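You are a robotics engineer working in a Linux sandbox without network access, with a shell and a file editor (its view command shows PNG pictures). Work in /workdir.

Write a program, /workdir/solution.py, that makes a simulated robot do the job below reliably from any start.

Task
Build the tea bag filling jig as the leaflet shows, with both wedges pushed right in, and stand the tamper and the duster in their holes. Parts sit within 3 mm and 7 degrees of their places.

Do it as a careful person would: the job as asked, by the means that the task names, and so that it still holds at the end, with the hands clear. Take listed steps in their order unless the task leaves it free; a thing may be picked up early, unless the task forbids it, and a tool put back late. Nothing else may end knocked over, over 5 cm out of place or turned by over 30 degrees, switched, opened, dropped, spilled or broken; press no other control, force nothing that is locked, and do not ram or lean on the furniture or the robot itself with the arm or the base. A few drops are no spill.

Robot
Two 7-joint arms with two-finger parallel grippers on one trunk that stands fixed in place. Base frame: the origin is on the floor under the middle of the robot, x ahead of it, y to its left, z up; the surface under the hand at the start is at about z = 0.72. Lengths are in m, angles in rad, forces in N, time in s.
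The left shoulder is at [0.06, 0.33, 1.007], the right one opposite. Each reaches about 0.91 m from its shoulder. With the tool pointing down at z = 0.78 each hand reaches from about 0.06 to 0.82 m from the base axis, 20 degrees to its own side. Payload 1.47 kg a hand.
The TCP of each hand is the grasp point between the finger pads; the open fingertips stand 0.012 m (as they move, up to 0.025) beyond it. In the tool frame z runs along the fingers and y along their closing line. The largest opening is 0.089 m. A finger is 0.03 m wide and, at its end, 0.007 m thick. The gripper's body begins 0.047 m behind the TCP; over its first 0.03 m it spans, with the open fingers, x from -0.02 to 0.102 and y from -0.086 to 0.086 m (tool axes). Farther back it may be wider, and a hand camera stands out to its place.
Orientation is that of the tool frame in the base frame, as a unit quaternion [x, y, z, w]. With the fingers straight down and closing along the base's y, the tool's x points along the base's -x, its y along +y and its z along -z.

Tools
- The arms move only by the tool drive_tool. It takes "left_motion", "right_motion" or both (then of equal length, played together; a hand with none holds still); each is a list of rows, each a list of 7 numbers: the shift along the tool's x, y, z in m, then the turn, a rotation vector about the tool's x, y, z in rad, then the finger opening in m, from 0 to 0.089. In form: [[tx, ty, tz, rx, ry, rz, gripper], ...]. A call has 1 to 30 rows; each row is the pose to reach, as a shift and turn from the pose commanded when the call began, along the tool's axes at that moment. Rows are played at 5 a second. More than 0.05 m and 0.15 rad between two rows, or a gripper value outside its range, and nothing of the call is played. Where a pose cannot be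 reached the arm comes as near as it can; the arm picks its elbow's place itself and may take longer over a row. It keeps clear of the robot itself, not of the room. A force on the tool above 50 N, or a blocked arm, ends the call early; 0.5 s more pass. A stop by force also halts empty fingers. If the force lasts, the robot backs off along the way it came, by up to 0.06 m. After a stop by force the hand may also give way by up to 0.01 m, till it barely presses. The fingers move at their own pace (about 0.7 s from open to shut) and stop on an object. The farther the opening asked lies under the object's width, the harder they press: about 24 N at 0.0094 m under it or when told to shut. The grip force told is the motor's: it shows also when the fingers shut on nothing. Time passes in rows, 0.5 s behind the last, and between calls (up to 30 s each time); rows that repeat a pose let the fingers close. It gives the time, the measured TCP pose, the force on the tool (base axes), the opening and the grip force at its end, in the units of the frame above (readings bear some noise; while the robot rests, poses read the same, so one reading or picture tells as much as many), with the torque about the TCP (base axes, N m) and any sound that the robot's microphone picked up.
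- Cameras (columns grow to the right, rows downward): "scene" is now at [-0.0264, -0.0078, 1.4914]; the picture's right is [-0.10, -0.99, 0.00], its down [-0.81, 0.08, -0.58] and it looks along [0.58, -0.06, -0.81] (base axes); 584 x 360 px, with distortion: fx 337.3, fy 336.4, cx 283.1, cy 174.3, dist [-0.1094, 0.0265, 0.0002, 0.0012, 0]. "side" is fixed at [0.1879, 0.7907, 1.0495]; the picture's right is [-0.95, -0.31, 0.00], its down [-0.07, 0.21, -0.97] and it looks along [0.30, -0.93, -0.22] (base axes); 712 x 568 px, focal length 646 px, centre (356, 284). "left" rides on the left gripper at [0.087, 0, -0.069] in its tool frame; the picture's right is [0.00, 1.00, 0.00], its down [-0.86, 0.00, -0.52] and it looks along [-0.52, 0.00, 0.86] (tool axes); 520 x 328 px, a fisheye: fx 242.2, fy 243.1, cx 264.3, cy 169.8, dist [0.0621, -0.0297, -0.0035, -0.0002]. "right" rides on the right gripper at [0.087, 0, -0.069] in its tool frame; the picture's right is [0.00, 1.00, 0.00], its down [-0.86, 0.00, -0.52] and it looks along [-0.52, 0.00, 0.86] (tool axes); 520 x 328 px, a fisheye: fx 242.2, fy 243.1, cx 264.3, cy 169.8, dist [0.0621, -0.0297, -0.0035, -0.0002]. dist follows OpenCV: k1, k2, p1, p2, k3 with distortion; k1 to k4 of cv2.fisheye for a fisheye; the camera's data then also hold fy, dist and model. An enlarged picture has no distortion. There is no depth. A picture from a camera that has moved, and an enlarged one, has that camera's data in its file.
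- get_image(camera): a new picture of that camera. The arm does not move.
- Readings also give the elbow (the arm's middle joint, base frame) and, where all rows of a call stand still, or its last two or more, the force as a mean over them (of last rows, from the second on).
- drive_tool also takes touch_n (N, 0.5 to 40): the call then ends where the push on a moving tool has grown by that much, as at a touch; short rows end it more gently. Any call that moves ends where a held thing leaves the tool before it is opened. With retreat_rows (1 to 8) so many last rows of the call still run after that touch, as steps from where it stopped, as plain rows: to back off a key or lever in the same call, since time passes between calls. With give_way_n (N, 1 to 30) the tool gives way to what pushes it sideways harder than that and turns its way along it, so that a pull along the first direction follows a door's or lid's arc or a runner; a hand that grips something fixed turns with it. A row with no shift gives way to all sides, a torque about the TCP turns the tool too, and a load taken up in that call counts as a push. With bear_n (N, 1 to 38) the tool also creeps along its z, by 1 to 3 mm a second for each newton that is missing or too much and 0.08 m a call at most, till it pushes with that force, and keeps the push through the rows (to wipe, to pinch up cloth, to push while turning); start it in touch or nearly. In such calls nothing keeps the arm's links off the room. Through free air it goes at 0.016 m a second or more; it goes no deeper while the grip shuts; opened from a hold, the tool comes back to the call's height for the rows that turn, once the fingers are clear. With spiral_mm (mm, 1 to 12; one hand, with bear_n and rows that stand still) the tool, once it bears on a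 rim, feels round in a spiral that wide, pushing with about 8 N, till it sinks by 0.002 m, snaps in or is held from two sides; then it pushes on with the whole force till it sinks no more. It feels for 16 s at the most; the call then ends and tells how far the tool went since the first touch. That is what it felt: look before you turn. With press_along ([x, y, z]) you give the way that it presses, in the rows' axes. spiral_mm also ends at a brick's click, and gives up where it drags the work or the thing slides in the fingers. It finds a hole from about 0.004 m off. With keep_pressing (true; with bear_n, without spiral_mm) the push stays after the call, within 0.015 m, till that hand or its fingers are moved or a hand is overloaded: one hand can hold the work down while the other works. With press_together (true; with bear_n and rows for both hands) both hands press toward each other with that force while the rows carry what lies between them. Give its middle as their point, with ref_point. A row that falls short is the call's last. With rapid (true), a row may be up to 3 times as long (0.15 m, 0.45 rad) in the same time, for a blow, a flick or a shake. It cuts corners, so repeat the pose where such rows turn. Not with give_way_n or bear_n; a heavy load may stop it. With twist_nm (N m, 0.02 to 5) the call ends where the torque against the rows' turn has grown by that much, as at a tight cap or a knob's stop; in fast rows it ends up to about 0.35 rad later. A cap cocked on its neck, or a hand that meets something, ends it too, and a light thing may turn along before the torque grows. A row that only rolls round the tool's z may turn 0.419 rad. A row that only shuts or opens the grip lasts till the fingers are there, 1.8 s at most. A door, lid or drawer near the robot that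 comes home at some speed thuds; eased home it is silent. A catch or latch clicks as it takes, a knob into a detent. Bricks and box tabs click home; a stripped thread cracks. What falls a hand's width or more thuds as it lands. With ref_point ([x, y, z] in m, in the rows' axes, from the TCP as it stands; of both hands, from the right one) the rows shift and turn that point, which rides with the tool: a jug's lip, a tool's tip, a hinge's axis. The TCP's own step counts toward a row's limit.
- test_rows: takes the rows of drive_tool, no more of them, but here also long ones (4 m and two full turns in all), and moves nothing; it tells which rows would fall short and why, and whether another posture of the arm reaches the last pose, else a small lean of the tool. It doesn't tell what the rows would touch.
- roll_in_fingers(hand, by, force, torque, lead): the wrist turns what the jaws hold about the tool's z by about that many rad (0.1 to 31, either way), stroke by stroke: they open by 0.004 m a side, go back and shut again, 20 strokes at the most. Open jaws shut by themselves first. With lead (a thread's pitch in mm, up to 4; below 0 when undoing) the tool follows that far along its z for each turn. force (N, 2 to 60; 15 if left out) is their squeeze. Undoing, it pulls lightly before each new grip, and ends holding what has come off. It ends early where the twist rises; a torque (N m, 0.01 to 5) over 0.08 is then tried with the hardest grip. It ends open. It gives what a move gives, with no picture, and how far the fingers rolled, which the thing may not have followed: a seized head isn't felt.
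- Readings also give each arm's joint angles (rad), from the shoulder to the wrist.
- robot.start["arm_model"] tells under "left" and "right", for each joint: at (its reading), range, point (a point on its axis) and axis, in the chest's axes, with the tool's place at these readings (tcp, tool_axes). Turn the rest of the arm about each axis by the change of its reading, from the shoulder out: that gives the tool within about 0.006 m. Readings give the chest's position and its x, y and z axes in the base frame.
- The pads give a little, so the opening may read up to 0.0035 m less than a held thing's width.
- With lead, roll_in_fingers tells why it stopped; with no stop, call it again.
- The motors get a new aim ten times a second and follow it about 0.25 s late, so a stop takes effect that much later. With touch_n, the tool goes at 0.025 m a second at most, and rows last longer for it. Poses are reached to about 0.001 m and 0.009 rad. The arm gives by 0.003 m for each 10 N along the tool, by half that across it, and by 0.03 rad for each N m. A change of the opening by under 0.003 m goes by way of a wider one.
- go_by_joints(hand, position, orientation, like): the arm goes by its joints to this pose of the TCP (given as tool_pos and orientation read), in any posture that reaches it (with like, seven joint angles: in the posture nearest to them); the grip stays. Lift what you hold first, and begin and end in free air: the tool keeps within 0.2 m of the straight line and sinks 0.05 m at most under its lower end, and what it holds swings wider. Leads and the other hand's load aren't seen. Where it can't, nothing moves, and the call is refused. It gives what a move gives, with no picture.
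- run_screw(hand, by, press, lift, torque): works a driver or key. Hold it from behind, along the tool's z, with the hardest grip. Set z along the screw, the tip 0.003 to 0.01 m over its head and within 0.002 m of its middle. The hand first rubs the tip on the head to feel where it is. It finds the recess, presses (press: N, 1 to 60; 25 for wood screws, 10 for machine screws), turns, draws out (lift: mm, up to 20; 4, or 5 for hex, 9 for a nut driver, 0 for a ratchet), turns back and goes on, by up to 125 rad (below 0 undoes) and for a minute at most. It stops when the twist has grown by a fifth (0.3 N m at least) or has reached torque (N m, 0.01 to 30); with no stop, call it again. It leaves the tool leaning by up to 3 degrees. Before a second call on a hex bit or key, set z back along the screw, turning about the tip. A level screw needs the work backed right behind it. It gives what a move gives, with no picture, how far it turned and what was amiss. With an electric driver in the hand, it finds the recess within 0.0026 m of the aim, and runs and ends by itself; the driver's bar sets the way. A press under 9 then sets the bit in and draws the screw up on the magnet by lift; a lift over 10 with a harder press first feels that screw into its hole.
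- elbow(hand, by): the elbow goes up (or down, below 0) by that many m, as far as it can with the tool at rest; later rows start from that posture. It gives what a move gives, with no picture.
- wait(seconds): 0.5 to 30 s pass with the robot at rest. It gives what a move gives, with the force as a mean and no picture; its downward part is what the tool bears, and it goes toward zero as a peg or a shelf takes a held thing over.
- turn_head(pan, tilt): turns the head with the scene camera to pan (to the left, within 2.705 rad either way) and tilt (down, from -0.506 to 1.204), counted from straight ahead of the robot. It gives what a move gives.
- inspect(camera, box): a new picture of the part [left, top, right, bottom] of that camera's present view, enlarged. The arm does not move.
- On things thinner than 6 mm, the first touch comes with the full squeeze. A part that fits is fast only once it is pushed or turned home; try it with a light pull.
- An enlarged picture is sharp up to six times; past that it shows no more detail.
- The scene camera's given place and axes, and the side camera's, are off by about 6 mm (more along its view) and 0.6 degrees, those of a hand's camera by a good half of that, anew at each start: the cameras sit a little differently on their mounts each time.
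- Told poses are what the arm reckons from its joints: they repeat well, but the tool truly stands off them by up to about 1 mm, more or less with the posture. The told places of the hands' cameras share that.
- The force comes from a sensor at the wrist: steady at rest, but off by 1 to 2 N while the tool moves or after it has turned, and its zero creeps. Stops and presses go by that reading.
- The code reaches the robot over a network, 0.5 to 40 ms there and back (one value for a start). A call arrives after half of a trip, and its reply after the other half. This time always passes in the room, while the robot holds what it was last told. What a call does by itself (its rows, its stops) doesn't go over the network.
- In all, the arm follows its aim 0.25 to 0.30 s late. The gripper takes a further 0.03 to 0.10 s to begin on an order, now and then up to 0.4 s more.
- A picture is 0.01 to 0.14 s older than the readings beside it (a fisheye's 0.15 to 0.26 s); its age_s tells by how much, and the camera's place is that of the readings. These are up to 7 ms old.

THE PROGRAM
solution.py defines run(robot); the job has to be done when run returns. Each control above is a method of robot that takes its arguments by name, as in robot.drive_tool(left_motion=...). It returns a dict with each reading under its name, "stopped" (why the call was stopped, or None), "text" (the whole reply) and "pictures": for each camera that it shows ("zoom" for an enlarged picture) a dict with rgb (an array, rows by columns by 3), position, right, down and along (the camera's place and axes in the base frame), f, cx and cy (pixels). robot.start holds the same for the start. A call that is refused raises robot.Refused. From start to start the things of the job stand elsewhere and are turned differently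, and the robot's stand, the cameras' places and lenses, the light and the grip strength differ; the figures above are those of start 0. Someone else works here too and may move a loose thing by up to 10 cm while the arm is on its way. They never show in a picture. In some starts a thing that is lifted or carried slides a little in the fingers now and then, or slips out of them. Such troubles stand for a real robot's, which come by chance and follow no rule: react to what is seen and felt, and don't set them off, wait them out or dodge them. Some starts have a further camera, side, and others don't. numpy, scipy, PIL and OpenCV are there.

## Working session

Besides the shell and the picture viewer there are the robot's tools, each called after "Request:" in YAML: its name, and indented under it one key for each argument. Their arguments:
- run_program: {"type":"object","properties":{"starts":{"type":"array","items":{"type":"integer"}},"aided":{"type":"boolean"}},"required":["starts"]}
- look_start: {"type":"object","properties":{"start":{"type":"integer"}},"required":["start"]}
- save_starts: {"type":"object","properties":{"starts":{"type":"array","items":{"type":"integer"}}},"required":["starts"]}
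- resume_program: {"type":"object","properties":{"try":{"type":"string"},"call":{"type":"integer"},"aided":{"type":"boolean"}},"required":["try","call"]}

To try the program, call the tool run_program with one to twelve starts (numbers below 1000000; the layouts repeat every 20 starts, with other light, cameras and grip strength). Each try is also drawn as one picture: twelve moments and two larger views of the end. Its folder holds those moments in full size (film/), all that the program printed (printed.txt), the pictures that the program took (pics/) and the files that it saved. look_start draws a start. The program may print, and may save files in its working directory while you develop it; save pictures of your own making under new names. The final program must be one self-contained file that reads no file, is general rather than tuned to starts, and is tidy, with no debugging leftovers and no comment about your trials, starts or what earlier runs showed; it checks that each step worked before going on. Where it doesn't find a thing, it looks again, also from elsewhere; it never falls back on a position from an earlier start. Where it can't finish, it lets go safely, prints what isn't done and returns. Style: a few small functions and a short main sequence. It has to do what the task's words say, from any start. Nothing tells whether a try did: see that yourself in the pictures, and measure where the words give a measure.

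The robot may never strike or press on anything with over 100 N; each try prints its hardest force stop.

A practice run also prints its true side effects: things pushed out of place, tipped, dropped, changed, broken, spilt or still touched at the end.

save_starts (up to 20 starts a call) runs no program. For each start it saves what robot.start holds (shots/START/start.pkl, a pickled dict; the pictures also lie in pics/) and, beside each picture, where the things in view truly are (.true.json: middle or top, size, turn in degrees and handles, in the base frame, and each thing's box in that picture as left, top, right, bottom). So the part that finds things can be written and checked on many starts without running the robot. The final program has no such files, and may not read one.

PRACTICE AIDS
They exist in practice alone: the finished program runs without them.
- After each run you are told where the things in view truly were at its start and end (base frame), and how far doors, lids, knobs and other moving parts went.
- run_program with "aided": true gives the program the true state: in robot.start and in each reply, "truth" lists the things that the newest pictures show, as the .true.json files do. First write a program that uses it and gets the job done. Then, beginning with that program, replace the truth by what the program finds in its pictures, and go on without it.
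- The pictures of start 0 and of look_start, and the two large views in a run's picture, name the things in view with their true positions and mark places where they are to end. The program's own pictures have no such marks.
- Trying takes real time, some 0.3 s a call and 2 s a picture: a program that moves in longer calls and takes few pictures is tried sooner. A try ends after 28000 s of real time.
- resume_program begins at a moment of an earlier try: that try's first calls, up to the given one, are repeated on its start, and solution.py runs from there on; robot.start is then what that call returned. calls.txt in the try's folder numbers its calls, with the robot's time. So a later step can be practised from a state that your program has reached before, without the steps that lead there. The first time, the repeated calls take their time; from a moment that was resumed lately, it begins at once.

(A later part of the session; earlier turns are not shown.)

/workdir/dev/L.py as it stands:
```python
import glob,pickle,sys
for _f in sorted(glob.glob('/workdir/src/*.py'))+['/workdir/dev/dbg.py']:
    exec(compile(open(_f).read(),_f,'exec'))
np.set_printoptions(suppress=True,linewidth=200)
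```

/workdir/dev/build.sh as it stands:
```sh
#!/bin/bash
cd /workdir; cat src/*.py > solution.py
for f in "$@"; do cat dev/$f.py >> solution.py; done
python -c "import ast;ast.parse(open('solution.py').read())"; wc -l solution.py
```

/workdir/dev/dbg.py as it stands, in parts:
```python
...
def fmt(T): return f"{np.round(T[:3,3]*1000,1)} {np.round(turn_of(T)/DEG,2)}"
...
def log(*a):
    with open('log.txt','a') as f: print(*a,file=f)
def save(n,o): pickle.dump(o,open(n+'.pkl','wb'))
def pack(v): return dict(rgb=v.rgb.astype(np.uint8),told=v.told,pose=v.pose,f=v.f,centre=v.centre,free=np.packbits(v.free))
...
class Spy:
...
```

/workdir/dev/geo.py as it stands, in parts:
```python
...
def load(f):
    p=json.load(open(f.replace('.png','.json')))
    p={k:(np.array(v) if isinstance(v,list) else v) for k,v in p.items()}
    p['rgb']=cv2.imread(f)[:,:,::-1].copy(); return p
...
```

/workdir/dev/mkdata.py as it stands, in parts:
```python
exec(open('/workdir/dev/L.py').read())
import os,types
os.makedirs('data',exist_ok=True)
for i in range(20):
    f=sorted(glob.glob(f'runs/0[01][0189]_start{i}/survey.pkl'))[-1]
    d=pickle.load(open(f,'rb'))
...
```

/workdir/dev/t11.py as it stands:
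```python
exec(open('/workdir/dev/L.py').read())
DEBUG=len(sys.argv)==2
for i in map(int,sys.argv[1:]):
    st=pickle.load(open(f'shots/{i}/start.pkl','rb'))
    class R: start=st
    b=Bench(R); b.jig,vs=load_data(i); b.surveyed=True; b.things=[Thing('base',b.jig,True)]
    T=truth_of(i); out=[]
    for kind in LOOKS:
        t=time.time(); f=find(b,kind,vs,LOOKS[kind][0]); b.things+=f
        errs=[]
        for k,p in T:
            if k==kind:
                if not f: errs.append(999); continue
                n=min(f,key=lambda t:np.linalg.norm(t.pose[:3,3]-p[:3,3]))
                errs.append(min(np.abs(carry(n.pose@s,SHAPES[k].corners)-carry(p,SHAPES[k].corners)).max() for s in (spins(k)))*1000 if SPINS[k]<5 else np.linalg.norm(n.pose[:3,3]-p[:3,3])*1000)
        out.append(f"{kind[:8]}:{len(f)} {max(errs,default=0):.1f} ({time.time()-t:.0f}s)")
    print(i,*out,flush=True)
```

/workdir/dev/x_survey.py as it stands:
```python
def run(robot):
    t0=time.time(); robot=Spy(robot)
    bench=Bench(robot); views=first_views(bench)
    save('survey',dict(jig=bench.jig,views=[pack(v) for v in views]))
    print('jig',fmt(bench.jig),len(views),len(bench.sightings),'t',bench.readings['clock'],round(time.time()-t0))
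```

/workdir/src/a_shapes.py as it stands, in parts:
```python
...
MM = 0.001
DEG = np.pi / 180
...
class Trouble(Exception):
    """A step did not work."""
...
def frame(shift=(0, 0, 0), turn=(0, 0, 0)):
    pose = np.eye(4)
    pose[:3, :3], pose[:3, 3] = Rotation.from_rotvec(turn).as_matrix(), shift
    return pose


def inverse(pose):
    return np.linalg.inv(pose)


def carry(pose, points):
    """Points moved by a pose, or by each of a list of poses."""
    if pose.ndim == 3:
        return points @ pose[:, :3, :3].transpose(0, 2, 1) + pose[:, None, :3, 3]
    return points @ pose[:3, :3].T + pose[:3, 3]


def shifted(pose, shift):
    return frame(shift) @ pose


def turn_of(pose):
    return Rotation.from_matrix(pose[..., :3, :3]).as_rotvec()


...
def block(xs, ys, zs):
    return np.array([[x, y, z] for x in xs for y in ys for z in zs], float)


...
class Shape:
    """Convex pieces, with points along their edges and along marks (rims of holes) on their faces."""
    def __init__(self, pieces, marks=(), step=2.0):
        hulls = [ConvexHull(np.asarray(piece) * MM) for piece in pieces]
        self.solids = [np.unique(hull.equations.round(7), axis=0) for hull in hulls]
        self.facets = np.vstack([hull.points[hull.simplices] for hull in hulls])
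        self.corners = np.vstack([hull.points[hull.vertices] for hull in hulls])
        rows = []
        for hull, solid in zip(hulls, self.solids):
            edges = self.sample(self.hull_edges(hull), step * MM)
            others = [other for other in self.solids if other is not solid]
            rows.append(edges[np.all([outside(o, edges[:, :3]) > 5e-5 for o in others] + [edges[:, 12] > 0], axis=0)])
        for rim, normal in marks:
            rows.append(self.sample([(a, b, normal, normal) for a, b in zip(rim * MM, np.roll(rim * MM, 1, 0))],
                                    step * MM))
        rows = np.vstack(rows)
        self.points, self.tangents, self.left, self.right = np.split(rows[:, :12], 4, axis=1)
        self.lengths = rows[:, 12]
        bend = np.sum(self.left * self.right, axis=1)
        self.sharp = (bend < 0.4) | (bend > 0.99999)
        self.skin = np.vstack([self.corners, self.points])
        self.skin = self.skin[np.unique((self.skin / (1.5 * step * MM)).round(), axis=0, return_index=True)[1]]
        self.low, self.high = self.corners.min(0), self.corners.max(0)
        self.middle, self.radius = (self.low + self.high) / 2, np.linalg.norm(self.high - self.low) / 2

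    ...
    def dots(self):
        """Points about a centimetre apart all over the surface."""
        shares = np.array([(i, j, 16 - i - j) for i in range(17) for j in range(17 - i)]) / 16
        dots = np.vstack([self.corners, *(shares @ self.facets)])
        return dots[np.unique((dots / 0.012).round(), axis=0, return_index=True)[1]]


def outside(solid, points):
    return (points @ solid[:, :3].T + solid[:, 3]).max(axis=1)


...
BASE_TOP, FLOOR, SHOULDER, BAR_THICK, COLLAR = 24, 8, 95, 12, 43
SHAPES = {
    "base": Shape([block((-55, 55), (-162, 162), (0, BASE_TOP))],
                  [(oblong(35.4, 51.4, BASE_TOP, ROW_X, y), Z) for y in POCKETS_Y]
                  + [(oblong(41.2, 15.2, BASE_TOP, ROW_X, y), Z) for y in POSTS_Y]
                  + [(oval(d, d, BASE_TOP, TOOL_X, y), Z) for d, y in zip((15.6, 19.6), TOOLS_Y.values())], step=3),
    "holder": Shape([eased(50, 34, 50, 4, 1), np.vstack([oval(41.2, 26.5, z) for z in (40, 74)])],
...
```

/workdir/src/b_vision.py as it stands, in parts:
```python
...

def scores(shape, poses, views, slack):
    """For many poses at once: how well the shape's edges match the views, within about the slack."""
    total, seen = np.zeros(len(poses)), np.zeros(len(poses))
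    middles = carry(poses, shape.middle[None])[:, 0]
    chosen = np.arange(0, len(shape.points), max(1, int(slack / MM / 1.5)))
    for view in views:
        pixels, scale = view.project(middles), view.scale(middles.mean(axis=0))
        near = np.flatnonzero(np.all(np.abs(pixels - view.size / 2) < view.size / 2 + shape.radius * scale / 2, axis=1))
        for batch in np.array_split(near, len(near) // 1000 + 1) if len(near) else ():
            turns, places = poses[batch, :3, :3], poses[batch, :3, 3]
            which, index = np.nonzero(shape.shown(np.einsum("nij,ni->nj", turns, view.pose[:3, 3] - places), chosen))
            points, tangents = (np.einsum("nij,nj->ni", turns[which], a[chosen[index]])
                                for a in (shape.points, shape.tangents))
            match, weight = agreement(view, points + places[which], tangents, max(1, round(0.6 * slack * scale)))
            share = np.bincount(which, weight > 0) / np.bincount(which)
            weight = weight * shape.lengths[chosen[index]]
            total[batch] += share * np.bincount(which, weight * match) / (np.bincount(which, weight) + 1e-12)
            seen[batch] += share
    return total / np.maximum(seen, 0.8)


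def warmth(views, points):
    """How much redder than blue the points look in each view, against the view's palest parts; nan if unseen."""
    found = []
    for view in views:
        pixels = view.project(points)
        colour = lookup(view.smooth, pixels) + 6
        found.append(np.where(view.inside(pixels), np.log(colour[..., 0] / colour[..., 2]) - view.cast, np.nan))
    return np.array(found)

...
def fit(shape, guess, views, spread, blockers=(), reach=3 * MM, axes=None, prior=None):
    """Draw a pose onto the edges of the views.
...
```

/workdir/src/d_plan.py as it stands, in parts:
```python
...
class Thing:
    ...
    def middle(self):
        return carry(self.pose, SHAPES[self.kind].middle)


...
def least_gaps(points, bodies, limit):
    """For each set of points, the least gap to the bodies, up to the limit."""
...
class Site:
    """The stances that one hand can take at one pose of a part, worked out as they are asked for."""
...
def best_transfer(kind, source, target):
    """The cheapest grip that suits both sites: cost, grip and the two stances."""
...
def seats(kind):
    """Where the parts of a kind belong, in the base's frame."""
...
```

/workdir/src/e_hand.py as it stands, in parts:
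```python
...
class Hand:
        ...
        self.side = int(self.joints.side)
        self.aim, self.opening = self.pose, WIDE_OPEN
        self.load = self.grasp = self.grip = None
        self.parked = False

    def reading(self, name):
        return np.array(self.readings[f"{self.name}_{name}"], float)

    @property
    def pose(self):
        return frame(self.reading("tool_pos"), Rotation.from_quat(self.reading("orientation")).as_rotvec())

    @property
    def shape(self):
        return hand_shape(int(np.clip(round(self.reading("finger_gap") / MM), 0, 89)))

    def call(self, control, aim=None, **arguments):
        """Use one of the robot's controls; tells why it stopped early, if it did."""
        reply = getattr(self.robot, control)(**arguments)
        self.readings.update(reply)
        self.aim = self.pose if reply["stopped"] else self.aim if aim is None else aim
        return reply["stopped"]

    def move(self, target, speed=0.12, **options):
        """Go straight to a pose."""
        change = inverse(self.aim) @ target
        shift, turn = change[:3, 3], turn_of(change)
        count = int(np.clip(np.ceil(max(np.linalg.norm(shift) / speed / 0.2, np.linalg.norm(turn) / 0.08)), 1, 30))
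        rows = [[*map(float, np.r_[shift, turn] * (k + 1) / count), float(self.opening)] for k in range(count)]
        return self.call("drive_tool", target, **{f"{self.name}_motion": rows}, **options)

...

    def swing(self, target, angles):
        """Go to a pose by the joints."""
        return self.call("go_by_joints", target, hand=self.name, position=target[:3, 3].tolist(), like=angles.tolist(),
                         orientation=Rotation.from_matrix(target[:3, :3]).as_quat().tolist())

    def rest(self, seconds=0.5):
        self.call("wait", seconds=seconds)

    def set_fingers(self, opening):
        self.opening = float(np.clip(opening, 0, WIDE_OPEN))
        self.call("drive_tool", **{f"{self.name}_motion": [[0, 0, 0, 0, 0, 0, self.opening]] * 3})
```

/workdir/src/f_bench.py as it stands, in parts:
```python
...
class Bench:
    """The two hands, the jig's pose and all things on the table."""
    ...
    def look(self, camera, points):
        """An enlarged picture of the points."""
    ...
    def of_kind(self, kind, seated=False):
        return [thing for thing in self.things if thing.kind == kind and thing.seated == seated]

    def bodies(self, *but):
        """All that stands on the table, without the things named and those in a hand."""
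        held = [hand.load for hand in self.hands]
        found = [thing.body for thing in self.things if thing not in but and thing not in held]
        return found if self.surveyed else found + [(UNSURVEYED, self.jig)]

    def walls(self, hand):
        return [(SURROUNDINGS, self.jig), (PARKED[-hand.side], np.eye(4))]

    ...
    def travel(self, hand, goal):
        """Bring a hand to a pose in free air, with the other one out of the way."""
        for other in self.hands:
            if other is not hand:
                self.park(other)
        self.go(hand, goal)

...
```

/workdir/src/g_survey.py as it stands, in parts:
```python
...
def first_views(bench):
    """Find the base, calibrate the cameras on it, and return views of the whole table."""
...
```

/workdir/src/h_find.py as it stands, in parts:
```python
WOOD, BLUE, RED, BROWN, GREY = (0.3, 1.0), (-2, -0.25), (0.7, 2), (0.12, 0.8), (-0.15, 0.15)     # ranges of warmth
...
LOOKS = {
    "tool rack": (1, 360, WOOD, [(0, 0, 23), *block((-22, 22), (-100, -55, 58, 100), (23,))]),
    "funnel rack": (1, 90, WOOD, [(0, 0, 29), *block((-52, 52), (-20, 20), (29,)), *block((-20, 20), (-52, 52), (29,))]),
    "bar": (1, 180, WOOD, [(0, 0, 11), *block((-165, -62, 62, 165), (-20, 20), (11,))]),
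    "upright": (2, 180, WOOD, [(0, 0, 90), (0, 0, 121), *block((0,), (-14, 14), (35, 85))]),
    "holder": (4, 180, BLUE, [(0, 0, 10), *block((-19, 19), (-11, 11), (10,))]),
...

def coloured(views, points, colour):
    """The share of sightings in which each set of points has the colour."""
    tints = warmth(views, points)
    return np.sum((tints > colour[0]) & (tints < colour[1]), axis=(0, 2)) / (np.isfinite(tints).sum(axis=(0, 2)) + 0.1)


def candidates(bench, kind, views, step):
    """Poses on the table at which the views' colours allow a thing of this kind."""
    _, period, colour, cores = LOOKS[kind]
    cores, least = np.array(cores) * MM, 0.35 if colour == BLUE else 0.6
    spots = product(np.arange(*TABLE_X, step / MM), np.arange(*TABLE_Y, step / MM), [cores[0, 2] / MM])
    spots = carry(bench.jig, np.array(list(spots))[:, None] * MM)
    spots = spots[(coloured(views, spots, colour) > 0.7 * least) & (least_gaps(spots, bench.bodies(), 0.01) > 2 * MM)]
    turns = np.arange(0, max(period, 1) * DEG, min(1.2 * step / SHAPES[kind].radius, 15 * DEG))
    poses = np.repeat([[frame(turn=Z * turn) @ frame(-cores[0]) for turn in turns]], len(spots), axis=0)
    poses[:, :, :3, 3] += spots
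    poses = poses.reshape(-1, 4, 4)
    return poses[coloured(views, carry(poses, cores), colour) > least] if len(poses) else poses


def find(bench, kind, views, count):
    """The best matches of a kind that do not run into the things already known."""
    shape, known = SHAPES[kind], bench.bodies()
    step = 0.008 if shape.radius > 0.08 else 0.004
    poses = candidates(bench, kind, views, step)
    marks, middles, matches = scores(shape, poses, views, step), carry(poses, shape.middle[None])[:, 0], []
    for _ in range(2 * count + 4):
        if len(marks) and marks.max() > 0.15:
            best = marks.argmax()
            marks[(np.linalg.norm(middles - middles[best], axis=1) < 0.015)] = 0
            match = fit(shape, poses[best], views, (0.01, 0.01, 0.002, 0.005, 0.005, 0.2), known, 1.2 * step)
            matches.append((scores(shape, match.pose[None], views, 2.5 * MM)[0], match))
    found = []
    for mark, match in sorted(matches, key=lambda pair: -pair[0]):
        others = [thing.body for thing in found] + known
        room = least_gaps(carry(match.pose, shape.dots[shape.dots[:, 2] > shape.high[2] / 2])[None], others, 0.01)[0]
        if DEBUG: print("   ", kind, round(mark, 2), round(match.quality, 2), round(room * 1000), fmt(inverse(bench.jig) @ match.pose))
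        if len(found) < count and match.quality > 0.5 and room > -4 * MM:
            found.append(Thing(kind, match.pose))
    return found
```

```bash
cd /workdir; python - <<'E'
p='src/b_vision.py'; s=open(p).read()
s=s.replace('def scores(shape, poses, views, slack):','def scores(shape, poses, views, slack, thin=1):')
s=s.replace("chosen = np.arange(0, len(shape.points), max(1, int(slack / MM / 1.5)))","chosen = np.arange(0, len(shape.points), thin * max(1, int(slack / MM / 1.5)))")
s=s.replace('''            share = np.bincount(which, weight > 0) / np.bincount(which)
            weight = weight * shape.lengths[chosen[index]]
            total[batch] += share * np.bincount(which, weight * match) / (np.bincount(which, weight) + 1e-12)
            seen[batch] += share
    return total / np.maximum(seen, 0.8)
''','''            weight = weight * shape.lengths[chosen[index]]
            count, inside, length, fitting = (np.bincount(which, w, len(batch)) + 1e-12
                                              for w in (None, weight > 0, weight, weight * match))
            total[batch] += inside / count * fitting / length * (inside > 0.5)
            seen[batch] += inside / count
    return total / np.maximum(seen, 0.8)


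def shortlist(shape, poses, views, slack):
    """The more promising poses, with their scores."""
    if len(poses) > 1500:
        poses = poses[np.argsort(-scores(shape, poses, views, slack, thin=5))[:1500]]
    return poses, scores(shape, poses, views, slack) if len(poses) else np.zeros(0)
''')
open(p,'w').write(s)
p='src/h_find.py'; s=open(p).read()
s=s[:s.index("def find(")]
s=s.replace("0.35 if colour == BLUE else 0.6","{BLUE: 0.35, WOOD: 0.7}.get(colour, 0.6)")
s=s.replace('''    return poses[coloured(views, carry(poses, cores), colour) > least] if len(poses) else poses
''','''    poses = poses[coloured(views, carry(poses, cores), colour) > least] if len(poses) else poses
    return np.vstack([poses, *(bench.jig[None] if False else (rack.pose @ frame(np.array(place) * MM, Z * turn))[None]
                               for name, place, turn in RACK_PLACES.get(kind, ()) for rack in bench.of_kind(name))])
'''.replace("bench.jig[None] if False else ",""))
s=s.replace('''

def coloured(''','''RACK_PLACES = {"upright": [("tool rack", (0, y, 4), np.pi / 2) for y in (85, 30)],
               "tamper": [("tool rack", (0, -25, 4), 0)], "duster": [("tool rack", (0, -80, 4), 0)],
               "funnel": [("funnel rack", place, 0) for place in block((-42, 42), (-42, 42), (4,))]}


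def coloured(''',1)
s+='''def find(bench, kind, views, count):
    """The best matches of a kind that do not run into the things already known."""
    shape, known = SHAPES[kind], bench.bodies()
    step = 0.008 if shape.radius > 0.08 else 0.005
    poses, marks = shortlist(shape, candidates(bench, kind, views, step), views, step)
    middles, matches, found = carry(poses, shape.middle[None])[:, 0], [], []
    while len(matches) < 2 * count + 3 and np.any(marks > 0.15):
        best = marks.argmax()
        marks[np.linalg.norm(middles - middles[best], axis=1) < 0.015] = 0
        match = fit(shape, poses[best], views, (0.01, 0.01, 0.0005, 0.005, 0.005, 0.2), known, 1.2 * step)
        matches.append((scores(shape, match.pose[None], views, 2.5 * MM)[0] + match.quality, match))
    for mark, match in sorted(matches, key=lambda pair: -pair[0]):
        upper = carry(match.pose, shape.dots[shape.dots[:, 2] > shape.high[2] / 2])
        room = least_gaps(upper[None], known + [thing.body for thing in found], 0.01)[0]
        if DEBUG: print("   ", kind, round(mark, 2), round(match.quality, 2), round(room * 1000), fmt(inverse(bench.jig) @ match.pose))
        if len(found) < count and mark > 0.95 and room > -4 * MM:
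            found.append(Thing(kind, match.pose))
    return found
'''
open(p,'w').write(s)
p='dev/L.py'; s=open(p).read()
s="import os\nos.environ['OPENBLAS_NUM_THREADS']='1'; os.environ['OMP_NUM_THREADS']='1'\nimport cv2; cv2.setNumThreads(1)\n"+s
open(p,'w').write(s)
E
timeout 550 python dev/t11.py 0 1 2 3 4 5 6 7 8 9 > v/o1.txt & timeout 550 python dev/t11.py 10 11 12 13 14 15 16 17 18 19 > v/o2.txt; wait; cat v/o1.txt v/o2.txt | sed 's/ 0.0 / /g; s/tool rac/tr/; s/funnel r/fr/'
```

```text
0 tr:0 (3s) fr:1 (1s) bar:1 0.9 (2s) upright:2 0.6 (3s) holder:4 1.3 (2s) duster:0 999.0 (0s) tamper:1 4.2 (1s) funnel:4 3.1 (3s) wedge:2 2.0 (2s)
1 tr:1 (2s) fr:1 (1s) bar:1 2.2 (2s) upright:2 2.9 (3s) holder:4 3.3 (2s) duster:1 4.7 (0s) tamper:1 4.4 (1s) funnel:4 2.3 (3s) wedge:2 2.0 (2s)
2 tr:1 (3s) fr:1 (1s) bar:1 1.0 (1s) upright:2 1.8 (2s) holder:4 1.8 (2s) duster:1 2.8 (0s) tamper:1 2.7 (1s) funnel:4 2.3 (3s) wedge:2 2.0 (1s)
3 tr:1 (2s) fr:1 (1s) bar:1 1.3 (1s) upright:2 0.9 (2s) holder:4 2.8 (2s) duster:1 2.0 (0s) tamper:1 2.9 (1s) funnel:4 1.5 (2s) wedge:2 2.0 (1s)
4 tr:1 (2s) fr:1 (1s) bar:1 1.9 (1s) upright:2 1.7 (2s) holder:4 2.0 (2s) duster:1 1.4 (0s) tamper:1 1.9 (1s) funnel:4 2.1 (3s) wedge:2 2.4 (2s)
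5 tr:1 (2s) fr:1 (1s) bar:1 2.2 (2s) upright:2 1.4 (2s) holder:4 3.1 (2s) duster:1 1.6 (0s) tamper:1 2.8 (1s) funnel:4 3.1 (2s) wedge:2 1.1 (1s)
6 tr:1 (3s) fr:1 (1s) bar:1 0.3 (1s) upright:2 1.1 (4s) holder:4 2.3 (3s) duster:1 1.8 (1s) tamper:1 1.8 (1s) funnel:4 1.1 (3s) wedge:2 1.5 (1s)
7 tr:1 (2s) fr:1 (1s) bar:1 1.9 (1s) upright:2 1.2 (2s) holder:4 3.1 (2s) duster:1 1.6 (0s) tamper:1 1.5 (1s) funnel:4 2.9 (2s) wedge:2 3.8 (1s)
8 tr:1 (2s) fr:1 (1s) bar:1 1.0 (2s) upright:2 1.9 (3s) holder:4 5.1 (2s) duster:1 3.1 (0s) tamper:1 2.1 (1s) funnel:4 1.3 (3s) wedge:2 1.3 (2s)
9 tr:1 (2s) fr:1 (1s) bar:1 1.5 (2s) upright:2 2.4 (3s) holder:4 3.1 (2s) duster:1 2.4 (0s) tamper:1 1.9 (1s) funnel:4 1.8 (2s) wedge:2 1.6 (1s)
10 tr:1 (3s) fr:1 (1s) bar:1 2.7 (2s) upright:2 0.6 (3s) holder:4 4.4 (2s) duster:1 1.8 (0s) tamper:1 1.4 (1s) funnel:4 1.5 (3s) wedge:2 1.3 (2s)
11 tr:1 (3s) fr:1 (1s) bar:1 1.5 (2s) upright:2 1.7 (2s) holder:4 2.1 (2s) duster:1 1.7 (0s) tamper:1 0.9 (1s) funnel:4 2.1 (2s) wedge:2 1.4 (1s)
12 tr:1 (2s) fr:1 (1s) bar:1 2.4 (1s) upright:2 1.4 (2s) holder:4 2.2 (2s) duster:1 2.1 (0s) tamper:1 1.7 (1s) funnel:4 2.9 (2s) wedge:2 2.4 (1s)
13 tr:1 (3s) fr:1 (1s) bar:1 1.4 (1s) upright:2 2.4 (2s) holder:4 4.8 (2s) duster:1 2.3 (0s) tamper:1 2.5 (1s) funnel:4 1.0 (2s) wedge:2 1.4 (1s)
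14 tr:1 (2s) fr:1 (1s) bar:1 1.0 (1s) upright:2 0.8 (2s) holder:4 1.6 (1s) duster:1 0.8 (0s) tamper:1 1.7 (1s) funnel:4 1.5 (3s) wedge:2 1.4 (2s)
15 tr:1 (2s) fr:1 (1s) bar:1 0.8 (1s) upright:2 2.5 (2s) holder:4 3.0 (2s) duster:1 3.3 (0s) tamper:1 2.8 (1s) funnel:4 1.6 (2s) wedge:2 1.2 (1s)
16 tr:1 (2s) fr:1 (1s) bar:1 0.7 (1s) upright:2 1.5 (2s) holder:4 1.8 (2s) duster:1 2.0 (0s) tamper:1 1.3 (1s) funnel:4 2.6 (3s) wedge:2 1.5 (2s)
17 tr:1 (2s) fr:1 (1s) bar:1 0.7 (1s) upright:2 1.3 (2s) holder:4 2.1 (2s) duster:1 2.5 (0s) tamper:1 2.0 (1s) funnel:4 2.3 (2s) wedge:2 1.8 (1s)
18 tr:1 (2s) fr:1 (1s) bar:1 1.8 (1s) upright:2 2.4 (2s) holder:4 2.5 (2s) duster:1 3.8 (1s) tamper:1 3.3 (1s) funnel:4 2.2 (3s) wedge:2 1.5 (2s)
19 tr:1 (3s) fr:1 (1s) bar:1 1.2 (2s) upright:2 0.9 (2s) holder:4 2.2 (2s) duster:1 1.5 (0s) tamper:1 1.4 (1s) funnel:4 3.3 (3s) wedge:2 2.2 (2s)
```

```bash
cd /workdir; ls src dev | tr '\n' ' '; cat src/h_find.py; python dev/t11.py 0 | grep -E "tool rack|duster" | head -14
```

```text
dev: L.py build.sh dbg.py geo.py m1.py m2.py m3.py m4.py mkdata.py mont.py mv.py t1.py t10.py t11.py t12.py t2.py t3.py t4.py t5.py t5b.py t6.py t7.py t8.py t9.py x_survey.py x_tmp.py  src: a_shapes.py b_vision.py c_arm.py d_plan.py e_hand.py f_bench.py g_survey.py h_find.py 

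WOOD, BLUE, RED, BROWN, GREY = (0.3, 1.0), (-2, -0.25), (0.7, 2), (0.12, 0.8), (-0.15, 0.15)     # ranges of warmth

# For each kind: how many there are, the turn after which it looks the same, its colour, and points (mm) that show it.
LOOKS = {
    "tool rack": (1, 360, WOOD, [(0, 0, 23), *block((-22, 22), (-100, -55, 58, 100), (23,))]),
    "funnel rack": (1, 90, WOOD, [(0, 0, 29), *block((-52, 52), (-20, 20), (29,)), *block((-20, 20), (-52, 52), (29,))]),
    "bar": (1, 180, WOOD, [(0, 0, 11), *block((-165, -62, 62, 165), (-20, 20), (11,))]),
    "upright": (2, 180, WOOD, [(0, 0, 90), (0, 0, 121), *block((0,), (-14, 14), (35, 85))]),
    "holder": (4, 180, BLUE, [(0, 0, 10), *block((-19, 19), (-11, 11), (10,))]),
    "duster": (1, 0, RED, [(0, 0, 45), (0, 0, 32)]),
    "tamper": (1, 0, BROWN, [(0, 0, 82), (0, 0, 55)]),
    "funnel": (4, 0, GREY, [(0, 0, 65), (0, 0, 45)]),
    "wedge": (2, 360, BROWN, [(10, 0, 10), (15, 0, 6), (-5, 0, 5)]),
}
RACK_PLACES = {"upright": [("tool rack", (0, y, 4), np.pi / 2) for y in (85, 30)],
               "tamper": [("tool rack", (0, -25, 4), 0)], "duster": [("tool rack", (0, -80, 4), 0)],
               "funnel": [("funnel rack", place, 0) for place in block((-42, 42), (-42, 42), (4,))]}


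def coloured(views, points, colour):
    """The share of sightings in which each set of points has the colour."""
    tints = warmth(views, points)
    return np.sum((tints > colour[0]) & (tints < colour[1]), axis=(0, 2)) / (np.isfinite(tints).sum(axis=(0, 2)) + 0.1)


def candidates(bench, kind, views, step):
    """Poses on the table at which the views' colours allow a thing of this kind."""
    _, period, colour, cores = LOOKS[kind]
    cores, least = np.array(cores) * MM, {BLUE: 0.35, WOOD: 0.7}.get(colour, 0.6)
    spots = product(np.arange(*TABLE_X, step / MM), np.arange(*TABLE_Y, step / MM), [cores[0, 2] / MM])
    spots = carry(bench.jig, np.array(list(spots))[:, None] * MM)
    spots = spots[(coloured(views, spots, colour) > 0.7 * least) & (least_gaps(spots, bench.bodies(), 0.01) > 2 * MM)]
    turns = np.arange(0, max(period, 1) * DEG, min(1.2 * step / SHAPES[kind].radius, 15 * DEG))
    poses = np.repeat([[frame(turn=Z * turn) @ frame(-cores[0]) for turn in turns]], len(spots), axis=0)
    poses[:, :, :3, 3] += spots
    poses = poses.reshape(-1, 4, 4)
    poses = poses[coloured(views, carry(poses, cores), colour) > least] if len(poses) else poses
    return np.vstack([poses, *((rack.pose @ frame(np.array(place) * MM, Z * turn))[None]
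                               for name, place, turn in RACK_PLACES.get(kind, ()) for rack in bench.of_kind(name))])


def find(bench, kind, views, count):
    """The best matches of a kind that do not run into the things already known."""
    shape, known = SHAPES[kind], bench.bodies()
    step = 0.008 if shape.radius > 0.08 else 0.005
    poses, marks = shortlist(shape, candidates(bench, kind, views, step), views, step)
    middles, matches, found = carry(poses, shape.middle[None])[:, 0], [], []
    while len(matches) < 2 * count + 3 and np.any(marks > 0.15):
        best = marks.argmax()
        marks[np.linalg.norm(middles - middles[best], axis=1) < 0.015] = 0
        match = fit(shape, poses[best], views, (0.01, 0.01, 0.0005, 0.005, 0.005, 0.2), known, 1.2 * step)
        matches.append((scores(shape, match.pose[None], views, 2.5 * MM)[0] + match.quality, match))
    for mark, match in sorted(matches, key=lambda pair: -pair[0]):
        upper = carry(match.pose, shape.dots[shape.dots[:, 2] > shape.high[2] / 2])
        room = least_gaps(upper[None], known + [thing.body for thing in found], 0.01)[0]
        if DEBUG: print("   ", kind, round(mark, 2), round(match.quality, 2), round(room * 1000), fmt(inverse(bench.jig) @ match.pose))
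        if len(found) < count and mark > 0.95 and room > -4 * MM:
            found.append(Thing(kind, match.pose))
    return found
    tool rack 0.92 0.46 10 [-129.8   38.4   -0.1] [ 0.02  0.17 -2.78]
    tool rack 0.87 0.44 10 [-130.4   22.2   -0.1] [ 0.09  0.14 -2.75]
    tool rack 0.86 0.42 10 [-129.3   52.4   -0. ] [ 0.03  0.17 -2.74]
    tool rack 0.82 0.38 10 [-136.1  -86.2   -0.3] [  0.06   0.05 177.13]
    tool rack 0.78 0.37 10 [-131.8  -19.2   -0.1] [ -0.08   0.09 176.51]
    duster 0.68 0.51 10 [  44.8 -329.7   -0. ] [ 0.03 -0.03  0.25]
0 tool rac:0 0.0 (3s) funnel r:1 0.0 (1s) bar:1 0.9 (2s) upright:2 0.6 (3s) holder:4 1.3 (2s) duster:0 999.0 (0s) tamper:1 4.2 (1s) funnel:4 3.1 (3s) wedge:2 2.0 (3s)
```

```bash
cd /workdir; python - <<'E'
p='src/h_find.py'; s=open(p).read()
s=s.replace('''    "tool rack": (1, 360, WOOD, [(0, 0, 23), *block((-22, 22), (-100, -55, 58, 100), (23,))]),
''','')
s=s.replace('''    "bar": (1, 180, WOOD, [(0, 0, 11), *block((-165, -62, 62, 165), (-20, 20), (11,))]),
''','')
s=s.replace('''LOOKS = {
''','''LOOKS = {
    "bar": (1, 180, WOOD, [(0, 0, 11), *block((-165, -62, 62, 165), (-20, 20), (11,))]),
    "tool rack": (1, 360, WOOD, [(0, 0, 23), *block((-22, 22), (-100, -55, 58, 100), (23,))]),
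''')
s=s.replace("axis=1) < 0.015] = 0","axis=1) < max(0.015, 0.25 * shape.radius)] = 0")
s=s.replace('''fmt(inverse(bench.jig) @ match.pose))
''','''fmt(inverse(bench.jig) @ match.pose))  #dev
''')
s+='''

def survey(bench):
    views = first_views(bench)
    bench.things, bench.surveyed = [Thing("base", bench.jig, seated=True)], True
    for kind, (count, *_) in LOOKS.items():
        bench.things += find(bench, kind, views, count)
'''
open(p,'w').write(s)

p='src/a_shapes.py'; s=open(p).read()
s=s.replace('''        hulls = [ConvexHull(np.asarray(piece) * MM) for piece in pieces]
''','''        self.pieces, self.marks = pieces, marks
        hulls = [ConvexHull(piece * MM) for piece in pieces]
''')
s=s.replace('''def outside(solid''','''def joined(bodies, origin):
    """Several shapes, each with its pose, as one shape in the origin's frame."""
    pieces, marks = [], []
    for shape, pose in bodies:
        into = inverse(origin) @ pose
        pieces += [carry(into, piece * MM) / MM for piece in shape.pieces]
        marks += [(carry(into, rim * MM) / MM, into[:3, :3] @ normal) for rim, normal in shape.marks]
    return Shape(pieces, marks, step=2)


def outside(solid''')
open(p,'w').write(s)

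p='src/e_hand.py'; s=open(p).read()
a=s.index("    def move(self"); b=s.index("    def swing(")
s=s[:a]+'''    def move(self, *targets, speed=0.12, **options):
        """Go straight to a pose, or to several in turn."""
        steps = [np.zeros(6)]
        for target in targets:
            change = inverse(self.aim) @ target
            step = np.r_[change[:3, 3], turn_of(change)]
            count = max(np.linalg.norm((step - steps[-1])[:3]) / speed / 0.2, np.linalg.norm((step - steps[-1])[3:]) / 0.08)
            steps += list(np.linspace(steps[-1], step, 1 + int(np.clip(np.ceil(count), 1, 30 // len(targets))))[1:])
        rows = [[*step.tolist(), self.opening] for step in steps[1:]]
        return self.call("drive_tool", targets[-1], **{f"{self.name}_motion": rows}, **options)

    def rise(self, height, **options):
        return self.move(shifted(self.aim, Z * height), **options)

    def steer(self, *targets, **options):
        """Move so that the measured pose, rather than the commanded one, comes to the targets."""
        lag = inverse(self.pose) @ self.aim
        return self.move(*(target @ lag for target in targets), **options)

'''+s[b:]
s=s.replace('''    @property
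    def shape(self):''','''    @property
    def load_pose(self):
        return self.pose @ self.grasp

    @property
    def shape(self):''')
open(p,'w').write(s)

open('src/i_work.py','w').write('''

# ---------------------------------------------------------------- picking a part up and setting it in

ORDER = ("holder", "upright", "bar", "wedge", "funnel", "tamper", "duster")
DEPTHS = {"bar": 32 * MM, "wedge": 21 * MM, "funnel": COLLAR * MM}      # how far a part goes in, if not 16 mm


@dataclass
class Plan:
    cost: float
    hand: Hand
    thing: Thing
    grip: Grip
    up: Stance
    down: Stance


def site(bench, hand, thing, pose, fetching):
    sizes = (0.08, (16 * MM, 9 * MM), 12 * MM) if fetching else (0.05, (6 * MM,), 6 * MM)
    return Site(hand.joints, thing.kind, pose, bench.bodies(thing), bench.walls(hand), bench.jig[2, 3], *sizes)


def plan_transfer(bench, things, pose):
    """The best way to bring one of the things to the pose."""
    plans = []
    for hand, thing in product(bench.hands, things):
        cost, *rest = best_transfer(thing.kind, site(bench, hand, thing, thing.pose, True),
                                    site(bench, hand, thing, pose, False))
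        plans.append(Plan(cost, hand, thing, *rest))
    return min(plans, key=lambda plan: plan.cost)


def around(thing_kind, pose, margin):
    shape = SHAPES[thing_kind]
    return carry(pose, block(*np.c_[shape.low - margin, shape.high + margin]))


def pick(bench, plan):
    hand, thing, shape = plan.hand, plan.thing, SHAPES[plan.thing.kind]
    bench.travel(hand, shifted(plan.up.tool, Z * 0.07))
    hand.set_fingers(plan.grip.width + plan.up.slack)
    view = bench.look(hand.name, around(thing.kind, plan.up.part, 0.015))
    match = fit(shape, plan.up.part, [view], (0.005, 0.005, 0.0005, 0.005, 0.005, 0.05), bench.bodies(thing), 6 * MM)
    keep("pick", thing.kind, match.pose, [view], hand, bench)  #dev
    log("pick", thing.kind, hand.name, "moved", fmt(inverse(plan.up.part) @ match.pose), round(match.quality, 2), round(match.seen, 2))  #dev
    thing.pose = match.pose
    if match.quality < 0.6:
        raise Trouble(f"the {thing.kind} is not where it was")
    if hand.steer(thing.pose @ plan.grip.tool, touch_n=6):
        raise Trouble(f"the fingers met something on the way to the {thing.kind}")
    hand.set_fingers(plan.grip.width - 12 * MM)
    if abs(hand.reading("finger_gap") - plan.grip.width + MM) > 4 * MM:
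        raise Trouble(f"the fingers did not close on the {thing.kind}")
    hand.load, hand.grip, hand.grasp = thing, plan.grip, inverse(plan.grip.tool)


def registered(bench, camera, points, blockers):
    """A picture whose camera pose is corrected by the jig's edges in it."""
    view = bench.look(camera, points)
    spread = (2 * MM, 2 * MM, 2 * MM, 0.4 * DEG, 0.4 * DEG, 0.5 * DEG)
    match = fit(bench.anchor, bench.jig, [view], spread, blockers, 4 * MM, frame(points.mean(axis=0)))
    log("  reg", camera, fmt(inverse(frame(points.mean(axis=0))) @ match.pose @ inverse(bench.jig) @ frame(points.mean(axis=0))), round(match.quality, 2), round(match.seen, 2), round(view.f))  #dev
    if match.quality > 0.5:
        view.pose = bench.jig @ inverse(match.pose) @ view.pose
    return view


def close_views(bench, hand, thing, pose, seat):
    """Registered views of a thing at its seat, from the hand and from the head."""
    hand.rest()
    points = np.vstack([around(thing.kind, pose, 0.005), around(thing.kind, seat, 0.025)])
    blockers = [t.body for t in bench.things if t is not thing and t not in bench.wood] + [(SHAPES[thing.kind], pose)]
    return [registered(bench, camera, points, blockers) for camera in (hand.name, "scene")]


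def sight_load(bench, hand, seat):
    """Measure where the part in the hand is, against the jig."""
    thing, guess = hand.load, hand.load_pose
    views = close_views(bench, hand, thing, guess, seat)
    spread = (2 * MM, 1.5 * MM, 1.5 * MM, 0.7 * DEG, 3 * DEG, 0.7 * DEG)
    match = fit(SHAPES[thing.kind], guess, views, spread, bench.bodies(), 3 * MM, hand.pose)
    keep("held", thing.kind, match.pose, views, hand, bench)  #dev
    log("  held", fmt(inverse(hand.pose) @ match.pose @ inverse(guess) @ hand.pose), "vs seat", fmt(inverse(seat) @ match.pose), round(match.quality, 2), round(match.seen, 2))  #dev
    for v in views: log("     single", fmt(inverse(seat) @ fit(SHAPES[thing.kind], guess, [v], spread, bench.bodies(), 3 * MM, hand.pose).pose))  #dev
    if match.quality < 0.5:
        raise Trouble(f"the {thing.kind} is not seen in the hand")
    hand.grasp = inverse(hand.pose) @ match.pose


def insert(bench, hand, seat):
    kind = hand.load.kind
    way, depth = -seat[:3, 0] if kind == "wedge" else -Z, DEPTHS.get(kind, 16 * MM)

    def tool(short, above=0.0):
        return shifted(seat, -way * short + Z * above) @ inverse(hand.grasp)

    bench.travel(hand, tool(depth + 3 * MM, 0.02))
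    for attempt in range(4):
        for above in (0.007, 0) if attempt == 0 else (0,):
            sight_load(bench, hand, seat)
            hand.steer(tool(depth + 3 * MM, above + 0.7 * MM * (kind == "wedge")), speed=0.04)
            log("  at", fmt(inverse(seat) @ hand.load_pose))  #dev
        lift = 0.7 * MM * (kind == "wedge")
        hand.steer(tool(depth + 0.5 * MM, lift), tool(-3 * MM, lift), speed=0.02, touch_n=6)
        short = (seat - hand.load_pose)[:3, 3] @ way
        log("  in", fmt(inverse(seat) @ hand.load_pose), "short", round(short * 1000, 1))  #dev
        if short < 2 * MM:
            return
        hand.steer(tool(depth + 6 * MM), speed=0.04)
    raise Trouble(f"the {kind} does not go in")


def release(bench, hand, slack):
    thing = hand.load
    thing.pose = hand.load_pose
    hand.set_fingers(hand.grip.width + slack)
    hand.load = None
    hand.rise(0.05)


def confirm(bench, hand, thing, seat):
    views = close_views(bench, hand, thing, seat, seat)
    spread = (1.5 * MM, 1.5 * MM, 2 * MM, 1 * DEG, 1 * DEG, 2 * DEG)
    match = fit(SHAPES[thing.kind], seat, views, spread, bench.bodies(thing), 3 * MM)
    keep("seated", thing.kind, match.pose, views, hand, bench)  #dev
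    log("  seated", fmt(inverse(seat) @ match.pose), round(match.quality, 2), round(match.seen, 2))  #dev
    thing.pose, thing.seated = match.pose, True
    if thing.kind in ("upright", "bar"):
        bench.wood.append(thing)
        bench.anchor = joined([t.body for t in bench.wood], bench.jig)


def assemble(bench, kinds=ORDER):
    bench.wood, bench.anchor = bench.of_kind("base", True), SHAPES["base"]
    for kind in kinds:
        for seat in seats(kind):
            plan = plan_transfer(bench, bench.of_kind(kind), bench.jig @ seat)
            log("PLAN", kind, fmt(seat), plan.hand.name, round(plan.cost, 2))  #dev
            if not np.isfinite(plan.cost):
                raise Trouble(f"no way to bring a {kind} to its seat")
            pick(bench, plan)
            insert(bench, plan.hand, plan.down.part)
            release(bench, plan.hand, plan.down.slack)
            confirm(bench, plan.hand, plan.thing, plan.down.part)
''')
open('dev/dbg.py','a').write('''
KEPT=[0]
def keep(tag,kind,pose,views,hand,bench):
    KEPT[0]+=1
    save(f'k{KEPT[0]:03d}_{tag}_{kind}',dict(kind=kind,pose=pose,views=[pack(v) for v in views],tool=hand.pose,jig=bench.jig,things=[(t.kind,t.pose,t.seated) for t in bench.things if t is not hand.load],clock=bench.readings['clock']))
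''')
open('dev/x_run.py','w').write('''def run(robot):
    t0=time.time(); robot=Spy(robot); bench=Bench(robot)
    try:
        survey(bench); log([(t.kind,fmt(inverse(bench.jig)@t.pose)) for t in bench.things])
        assemble(bench)
    except Trouble as e: print('TROUBLE',e)
    print('real',round(time.time()-t0))
''')
E
dev/build.sh dbg x_run
```

```text
1264 solution.py
```

Request:
run_program:
  starts: [3]

```text
start 3: the program ran to its end; ended at 112 s after 65 calls; force stops 0; side effects: tf holder1 is still touched; picture: runs/012_start3/film.png
truly, at the start (base frame, m): jig base middle [0.59, -0.115, 0.732], turned -90.0 degrees; bag holder middle [0.391, -0.246, 0.757], turned -99.0 degrees; bag holder middle [0.404, -0.326, 0.757], turned -5.0 degrees; bag holder middle [0.496, -0.516, 0.757], turned 34.0 degrees; bag holder middle [0.553, -0.41, 0.757], turned -25.0 degrees; upright middle [0.396, -0.09, 0.783], turned -165.0 degrees; upright middle [0.461, -0.437, 0.783], turned 15.0 degrees; funnel bar middle [0.486, -0.178, 0.726], turned -91.0 degrees; locking wedge middle [0.408, 0.065, 0.729], turned 38.0 degrees; locking wedge middle [0.417, 0.2, 0.729], turned -145.0 degrees; leaf funnel middle [0.505, 0.225, 0.757], turned -8.0 degrees; leaf funnel middle [0.491, 0.132, 0.757], turned -27.0 degrees; leaf funnel middle [0.413, 0.301, 0.757], turned -95.0 degrees; leaf funnel middle [0.605, 0.099, 0.761], turned -88.0 degrees; leaf tamper middle [0.632, -0.445, 0.771], turned -90.0 degrees; leaf duster middle [0.632, -0.5, 0.772], turned -90.0 degrees
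truly, at the end (base frame, m): jig base middle [0.59, -0.115, 0.732], turned -90.0 degrees; bag holder middle [0.391, -0.246, 0.757], turned -99.0 degrees; bag holder middle [0.61, -0.146, 0.8], turned -90.0 degrees; bag holder middle [0.496, -0.516, 0.757], turned 34.0 degrees; bag holder middle [0.611, -0.209, 0.765], turned -90.0 degrees; upright middle [0.396, -0.09, 0.783], turned -165.0 degrees; upright middle [0.461, -0.437, 0.783], turned 15.0 degrees; funnel bar middle [0.486, -0.178, 0.726], turned -91.0 degrees; locking wedge middle [0.408, 0.065, 0.729], turned 38.0 degrees; locking wedge middle [0.417, 0.2, 0.729], turned -145.0 degrees; leaf funnel middle [0.505, 0.225, 0.757], turned -8.0 degrees; leaf funnel middle [0.491, 0.132, 0.757], turned -27.0 degrees; leaf funnel middle [0.413, 0.301, 0.757], turned -95.0 degrees; leaf funnel middle [0.605, 0.099, 0.761], turned -88.0 degrees; leaf tamper middle [0.632, -0.445, 0.771], turned -90.0 degrees; leaf duster middle [0.632, -0.5, 0.772], turned -90.0 degrees
TROUBLE the holder is not seen in the hand
real 206
```

```bash
cd /workdir; grep -v "^\[" runs/012_start3/log.txt | tail -n +14 | cut -c1-230; ls runs/012_start3/*.pkl
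```

```text
   #34 75s r drive [-1.1, -0.5, 69.9, 1.3, 1.5, -10.5, 50.0] {'touch_n': 6} -> [552.4, -408.1, 773.1] F[-0.2, -0.1, -0.1] g49.9 q[-0.16, 0.4, 0.0, 2.13, -0.0, 0.61, 0.27] 
   #35 76s r drive [0.0, 0.0, 0.0, 0.0, 0.0, 0.0, 22.0]  -> [552.4, -408.1, 773.3] F[0.1, 0.0, 0.2] g34.1 q[-0.16, 0.4, 0.0, 2.13, -0.0, 0.61, 0.27] 
   #36 78s r drive [0.0, -0.1, -60.0, -0.0, -0.0, 0.0, 22.0]  -> [552.1, -408.1, 832.5] F[-0.2, -0.2, -0.7] g34.1 q[-0.16, 0.28, 0.0, 2.1, -0.0, 0.76, 0.27] 
   #37 80s r go_by   -> [609.5, -207.6, 839.3] F[-0.4, -0.3, -0.3] g34.1 q[0.24, 0.45, -0.03, 1.82, 0.02, 0.87, 1.77] 
   #38 81s r drive [0.0, -0.0, 20.0, 0.0, 0.0, 0.0, 22.0]  -> [609.7, -207.2, 820.4] F[-0.7, 0.1, -0.1] g34.1 q[0.24, 0.48, -0.03, 1.84, 0.02, 0.82, 1.77] 
  reg right [ 0.8  1.2 -0.9] [0.   0.17 0.05] 0.89 0.45 370
  reg scene [ 0.9 -0.1 -1. ] [0.06 0.08 0.03] 0.89 0.59 1768
  held [-0.1  1.2  0.7] [0.01 0.2  0.13] vs seat [ 0.1  0.3 39.1] [-0.34 -0.13 -0.04] 0.64 0.61
     single [ 0.6  0.3 38.6] [-0.38  0.01  0.07]
     single [-0.3  0.3 39. ] [-0.1  -0.03 -0.14]
   #42 84s r drive [0.0, -0.6, 13.1, -5.9, 2.2, -0.7, 22.0]  -> [609.4, -206.8, 806.2] F[-0.4, -0.2, -0.1] g34.1 q[0.25, 0.51, -0.03, 1.83, 0.02, 0.81, 1.78] 
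  at [ 0.2  0.7 25.4] [ 0.31  0.36 -0.04]
  reg right [ 0.6  1.3 -0.9] [-0.16  0.11  0.03] 0.82 0.52 310
  reg scene [ 0.9 -0.1 -1. ] [0.06 0.08 0.03] 0.89 0.58 1768
  held [ 0.3 -0.2  0.2] [ 0.25 -0.56  0.04] vs seat [ 0.4  0.3 25.2] [ 0.06 -0.2  -0.08] 0.76 0.6
     single [ 0.6  0.3 24.6] [ 0.03  0.66 -0.06]
     single [-0.1  0.6 25.5] [ 0.34  0.31 -0.12]
   #46 86s r drive [0.2, -0.2, 6.2, 1.1, 3.5, -1.3, 22.0]  -> [609.5, -206.6, 800.4] F[-1.0, 0.1, 0.1] g34.1 q[0.25, 0.52, -0.03, 1.83, 0.02, 0.79, 1.78] 
  at [ 0.6  0.2 19.2] [ 0.06 -0.2  -0.08]
   #47 88s r drive [0.3, -0.2, 22.2, 1.1, 3.5, -1.3, 22.0] {'touch_n': 6} -> [610.7, -207.1, 781.3] F[0.0, 0.7, 0.5] g34.1 q[0.25, 0.56, -0.04, 1.83, 0.02, 0.76, 1.78] stopped in row 6 (right hand): the force on the tool changed b
  in [-0.2 -1.   0.1] [ 0.06  0.12 -0.08] short 0.1
   #48 89s r drive [0.0, 0.0, 0.0, 0.0, 0.0, 0.0, 40.0]  -> [610.3, -208.0, 781.6] F[0.4, 0.1, -0.3] g40.0 q[0.25, 0.56, -0.04, 1.83, 0.02, 0.76, 1.78] 
   #49 90s r drive [0.5, 0.4, -50.0, -0.0, 0.0, -0.0, 40.0]  -> [609.1, -207.9, 831.4] F[0.3, -0.4, -0.4] g40.0 q[0.26, 0.47, -0.04, 1.82, 0.01, 0.87, 1.78] 
  reg right [ 0.6  1.3 -1.2] [0.03 0.3  0.03] 0.97 0.65 443
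  reg scene [ 0.7  0.  -0.8] [0.05 0.09 0.03] 0.89 0.58 1768
  seated [-0.6 -0.6  1. ] [-0.23 -0.09  0.04] 0.77 0.8
PLAN holder [ 20. -31.   8.] [ 0.  0. 90.] right 0.13
   #53 95s r drive [0.4, 0.3, -40.0, -0.0, 0.0, -0.0, 40.0]  -> [608.9, -208.1, 871.5] F[0.4, -0.3, -0.3] g40.0 q[0.26, 0.41, -0.04, 1.78, 0.01, 0.96, 1.78] 
   #54 98s r go_by   -> [405.0, -326.2, 862.7] F[0.5, -0.2, -0.2] g40.0 q[0.02, -0.26, -0.01, 2.64, 0.0, 0.76, 0.13] 
   #55 99s r drive [0.0, -0.0, 20.0, 0.0, -0.0, 0.0, 40.0]  -> [405.3, -326.0, 842.5] F[0.6, -0.2, 0.2] g40.0 q[0.02, -0.21, -0.01, 2.66, 0.0, 0.69, 0.13] 
   #56 100s r drive [0.0, 0.0, 0.0, 0.0, 0.0, 0.0, 50.0]  -> [405.1, -326.0, 842.5] F[0.2, -0.2, 0.2] g49.9 q[0.02, -0.21, -0.01, 2.66, 0.0, 0.69, 0.13] 
pick holder right moved [ 2.2 -1.  -0.4] [-0.2   0.18  2.24] 0.84 0.94
   #58 104s r drive [-2.2, -1.0, 70.2, 1.1, 2.5, -35.9, 50.0] {'touch_n': 6} -> [402.8, -325.0, 771.9] F[0.1, 0.1, -0.3] g49.9 q[0.02, 0.01, -0.01, 2.71, 0.0, 0.43, 0.09] 
   #59 105s r drive [0.0, 0.0, 0.0, 0.0, 0.0, 0.0, 22.0]  -> [402.9, -325.0, 772.1] F[0.5, 0.3, 0.0] g34.1 q[0.02, 0.01, -0.01, 2.71, 0.0, 0.43, 0.09] 
   #60 106s r drive [0.1, -0.0, -40.0, 0.0, 0.0, 0.0, 22.0]  -> [402.4, -324.9, 812.5] F[-0.1, -0.2, -0.6] g34.1 q[0.02, -0.13, -0.01, 2.7, 0.0, 0.57, 0.1] 
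   #61 109s r go_by   -> [609.0, -144.5, 899.7] F[0.3, -0.2, -1.3] g34.1 q[0.36, 0.43, -0.04, 1.67, 0.01, 1.04, 1.88] 
   #62 110s r drive [0.0, 0.0, 80.0, 0.0, 0.0, 0.0, 22.0]  -> [609.2, -145.1, 820.0] F[-0.1, 0.1, -0.1] g34.1 q[0.36, 0.53, -0.04, 1.75, 0.02, 0.86, 1.88] 
  reg right [ 0.7  0.6 -0.9] [ 0.07 -0.04 -0.  ] 0.87 0.19 368
  reg scene [ 1.1 -0.1 -1. ] [0.04 0.09 0.01] 0.89 0.69 1773
  held [0.1 0.5 1.1] [-0.24 -0.26  0.32] vs seat [-0.1  0.4 38.3] [ 0.15 -0.02  0.01] 0.38 0.6
     single [ 1.7 -0.  37.9] [-0.28 -1.18  0.25]
     single [-0.2  1.2 38. ] [-0.03  0.17  0.27]
runs/012_start3/k001_pick_holder.pkl
runs/012_start3/k002_held_holder.pkl
runs/012_start3/k003_held_holder.pkl
runs/012_start3/k004_seated_holder.pkl
runs/012_start3/k005_pick_holder.pkl
runs/012_start3/k006_held_holder.pkl
```

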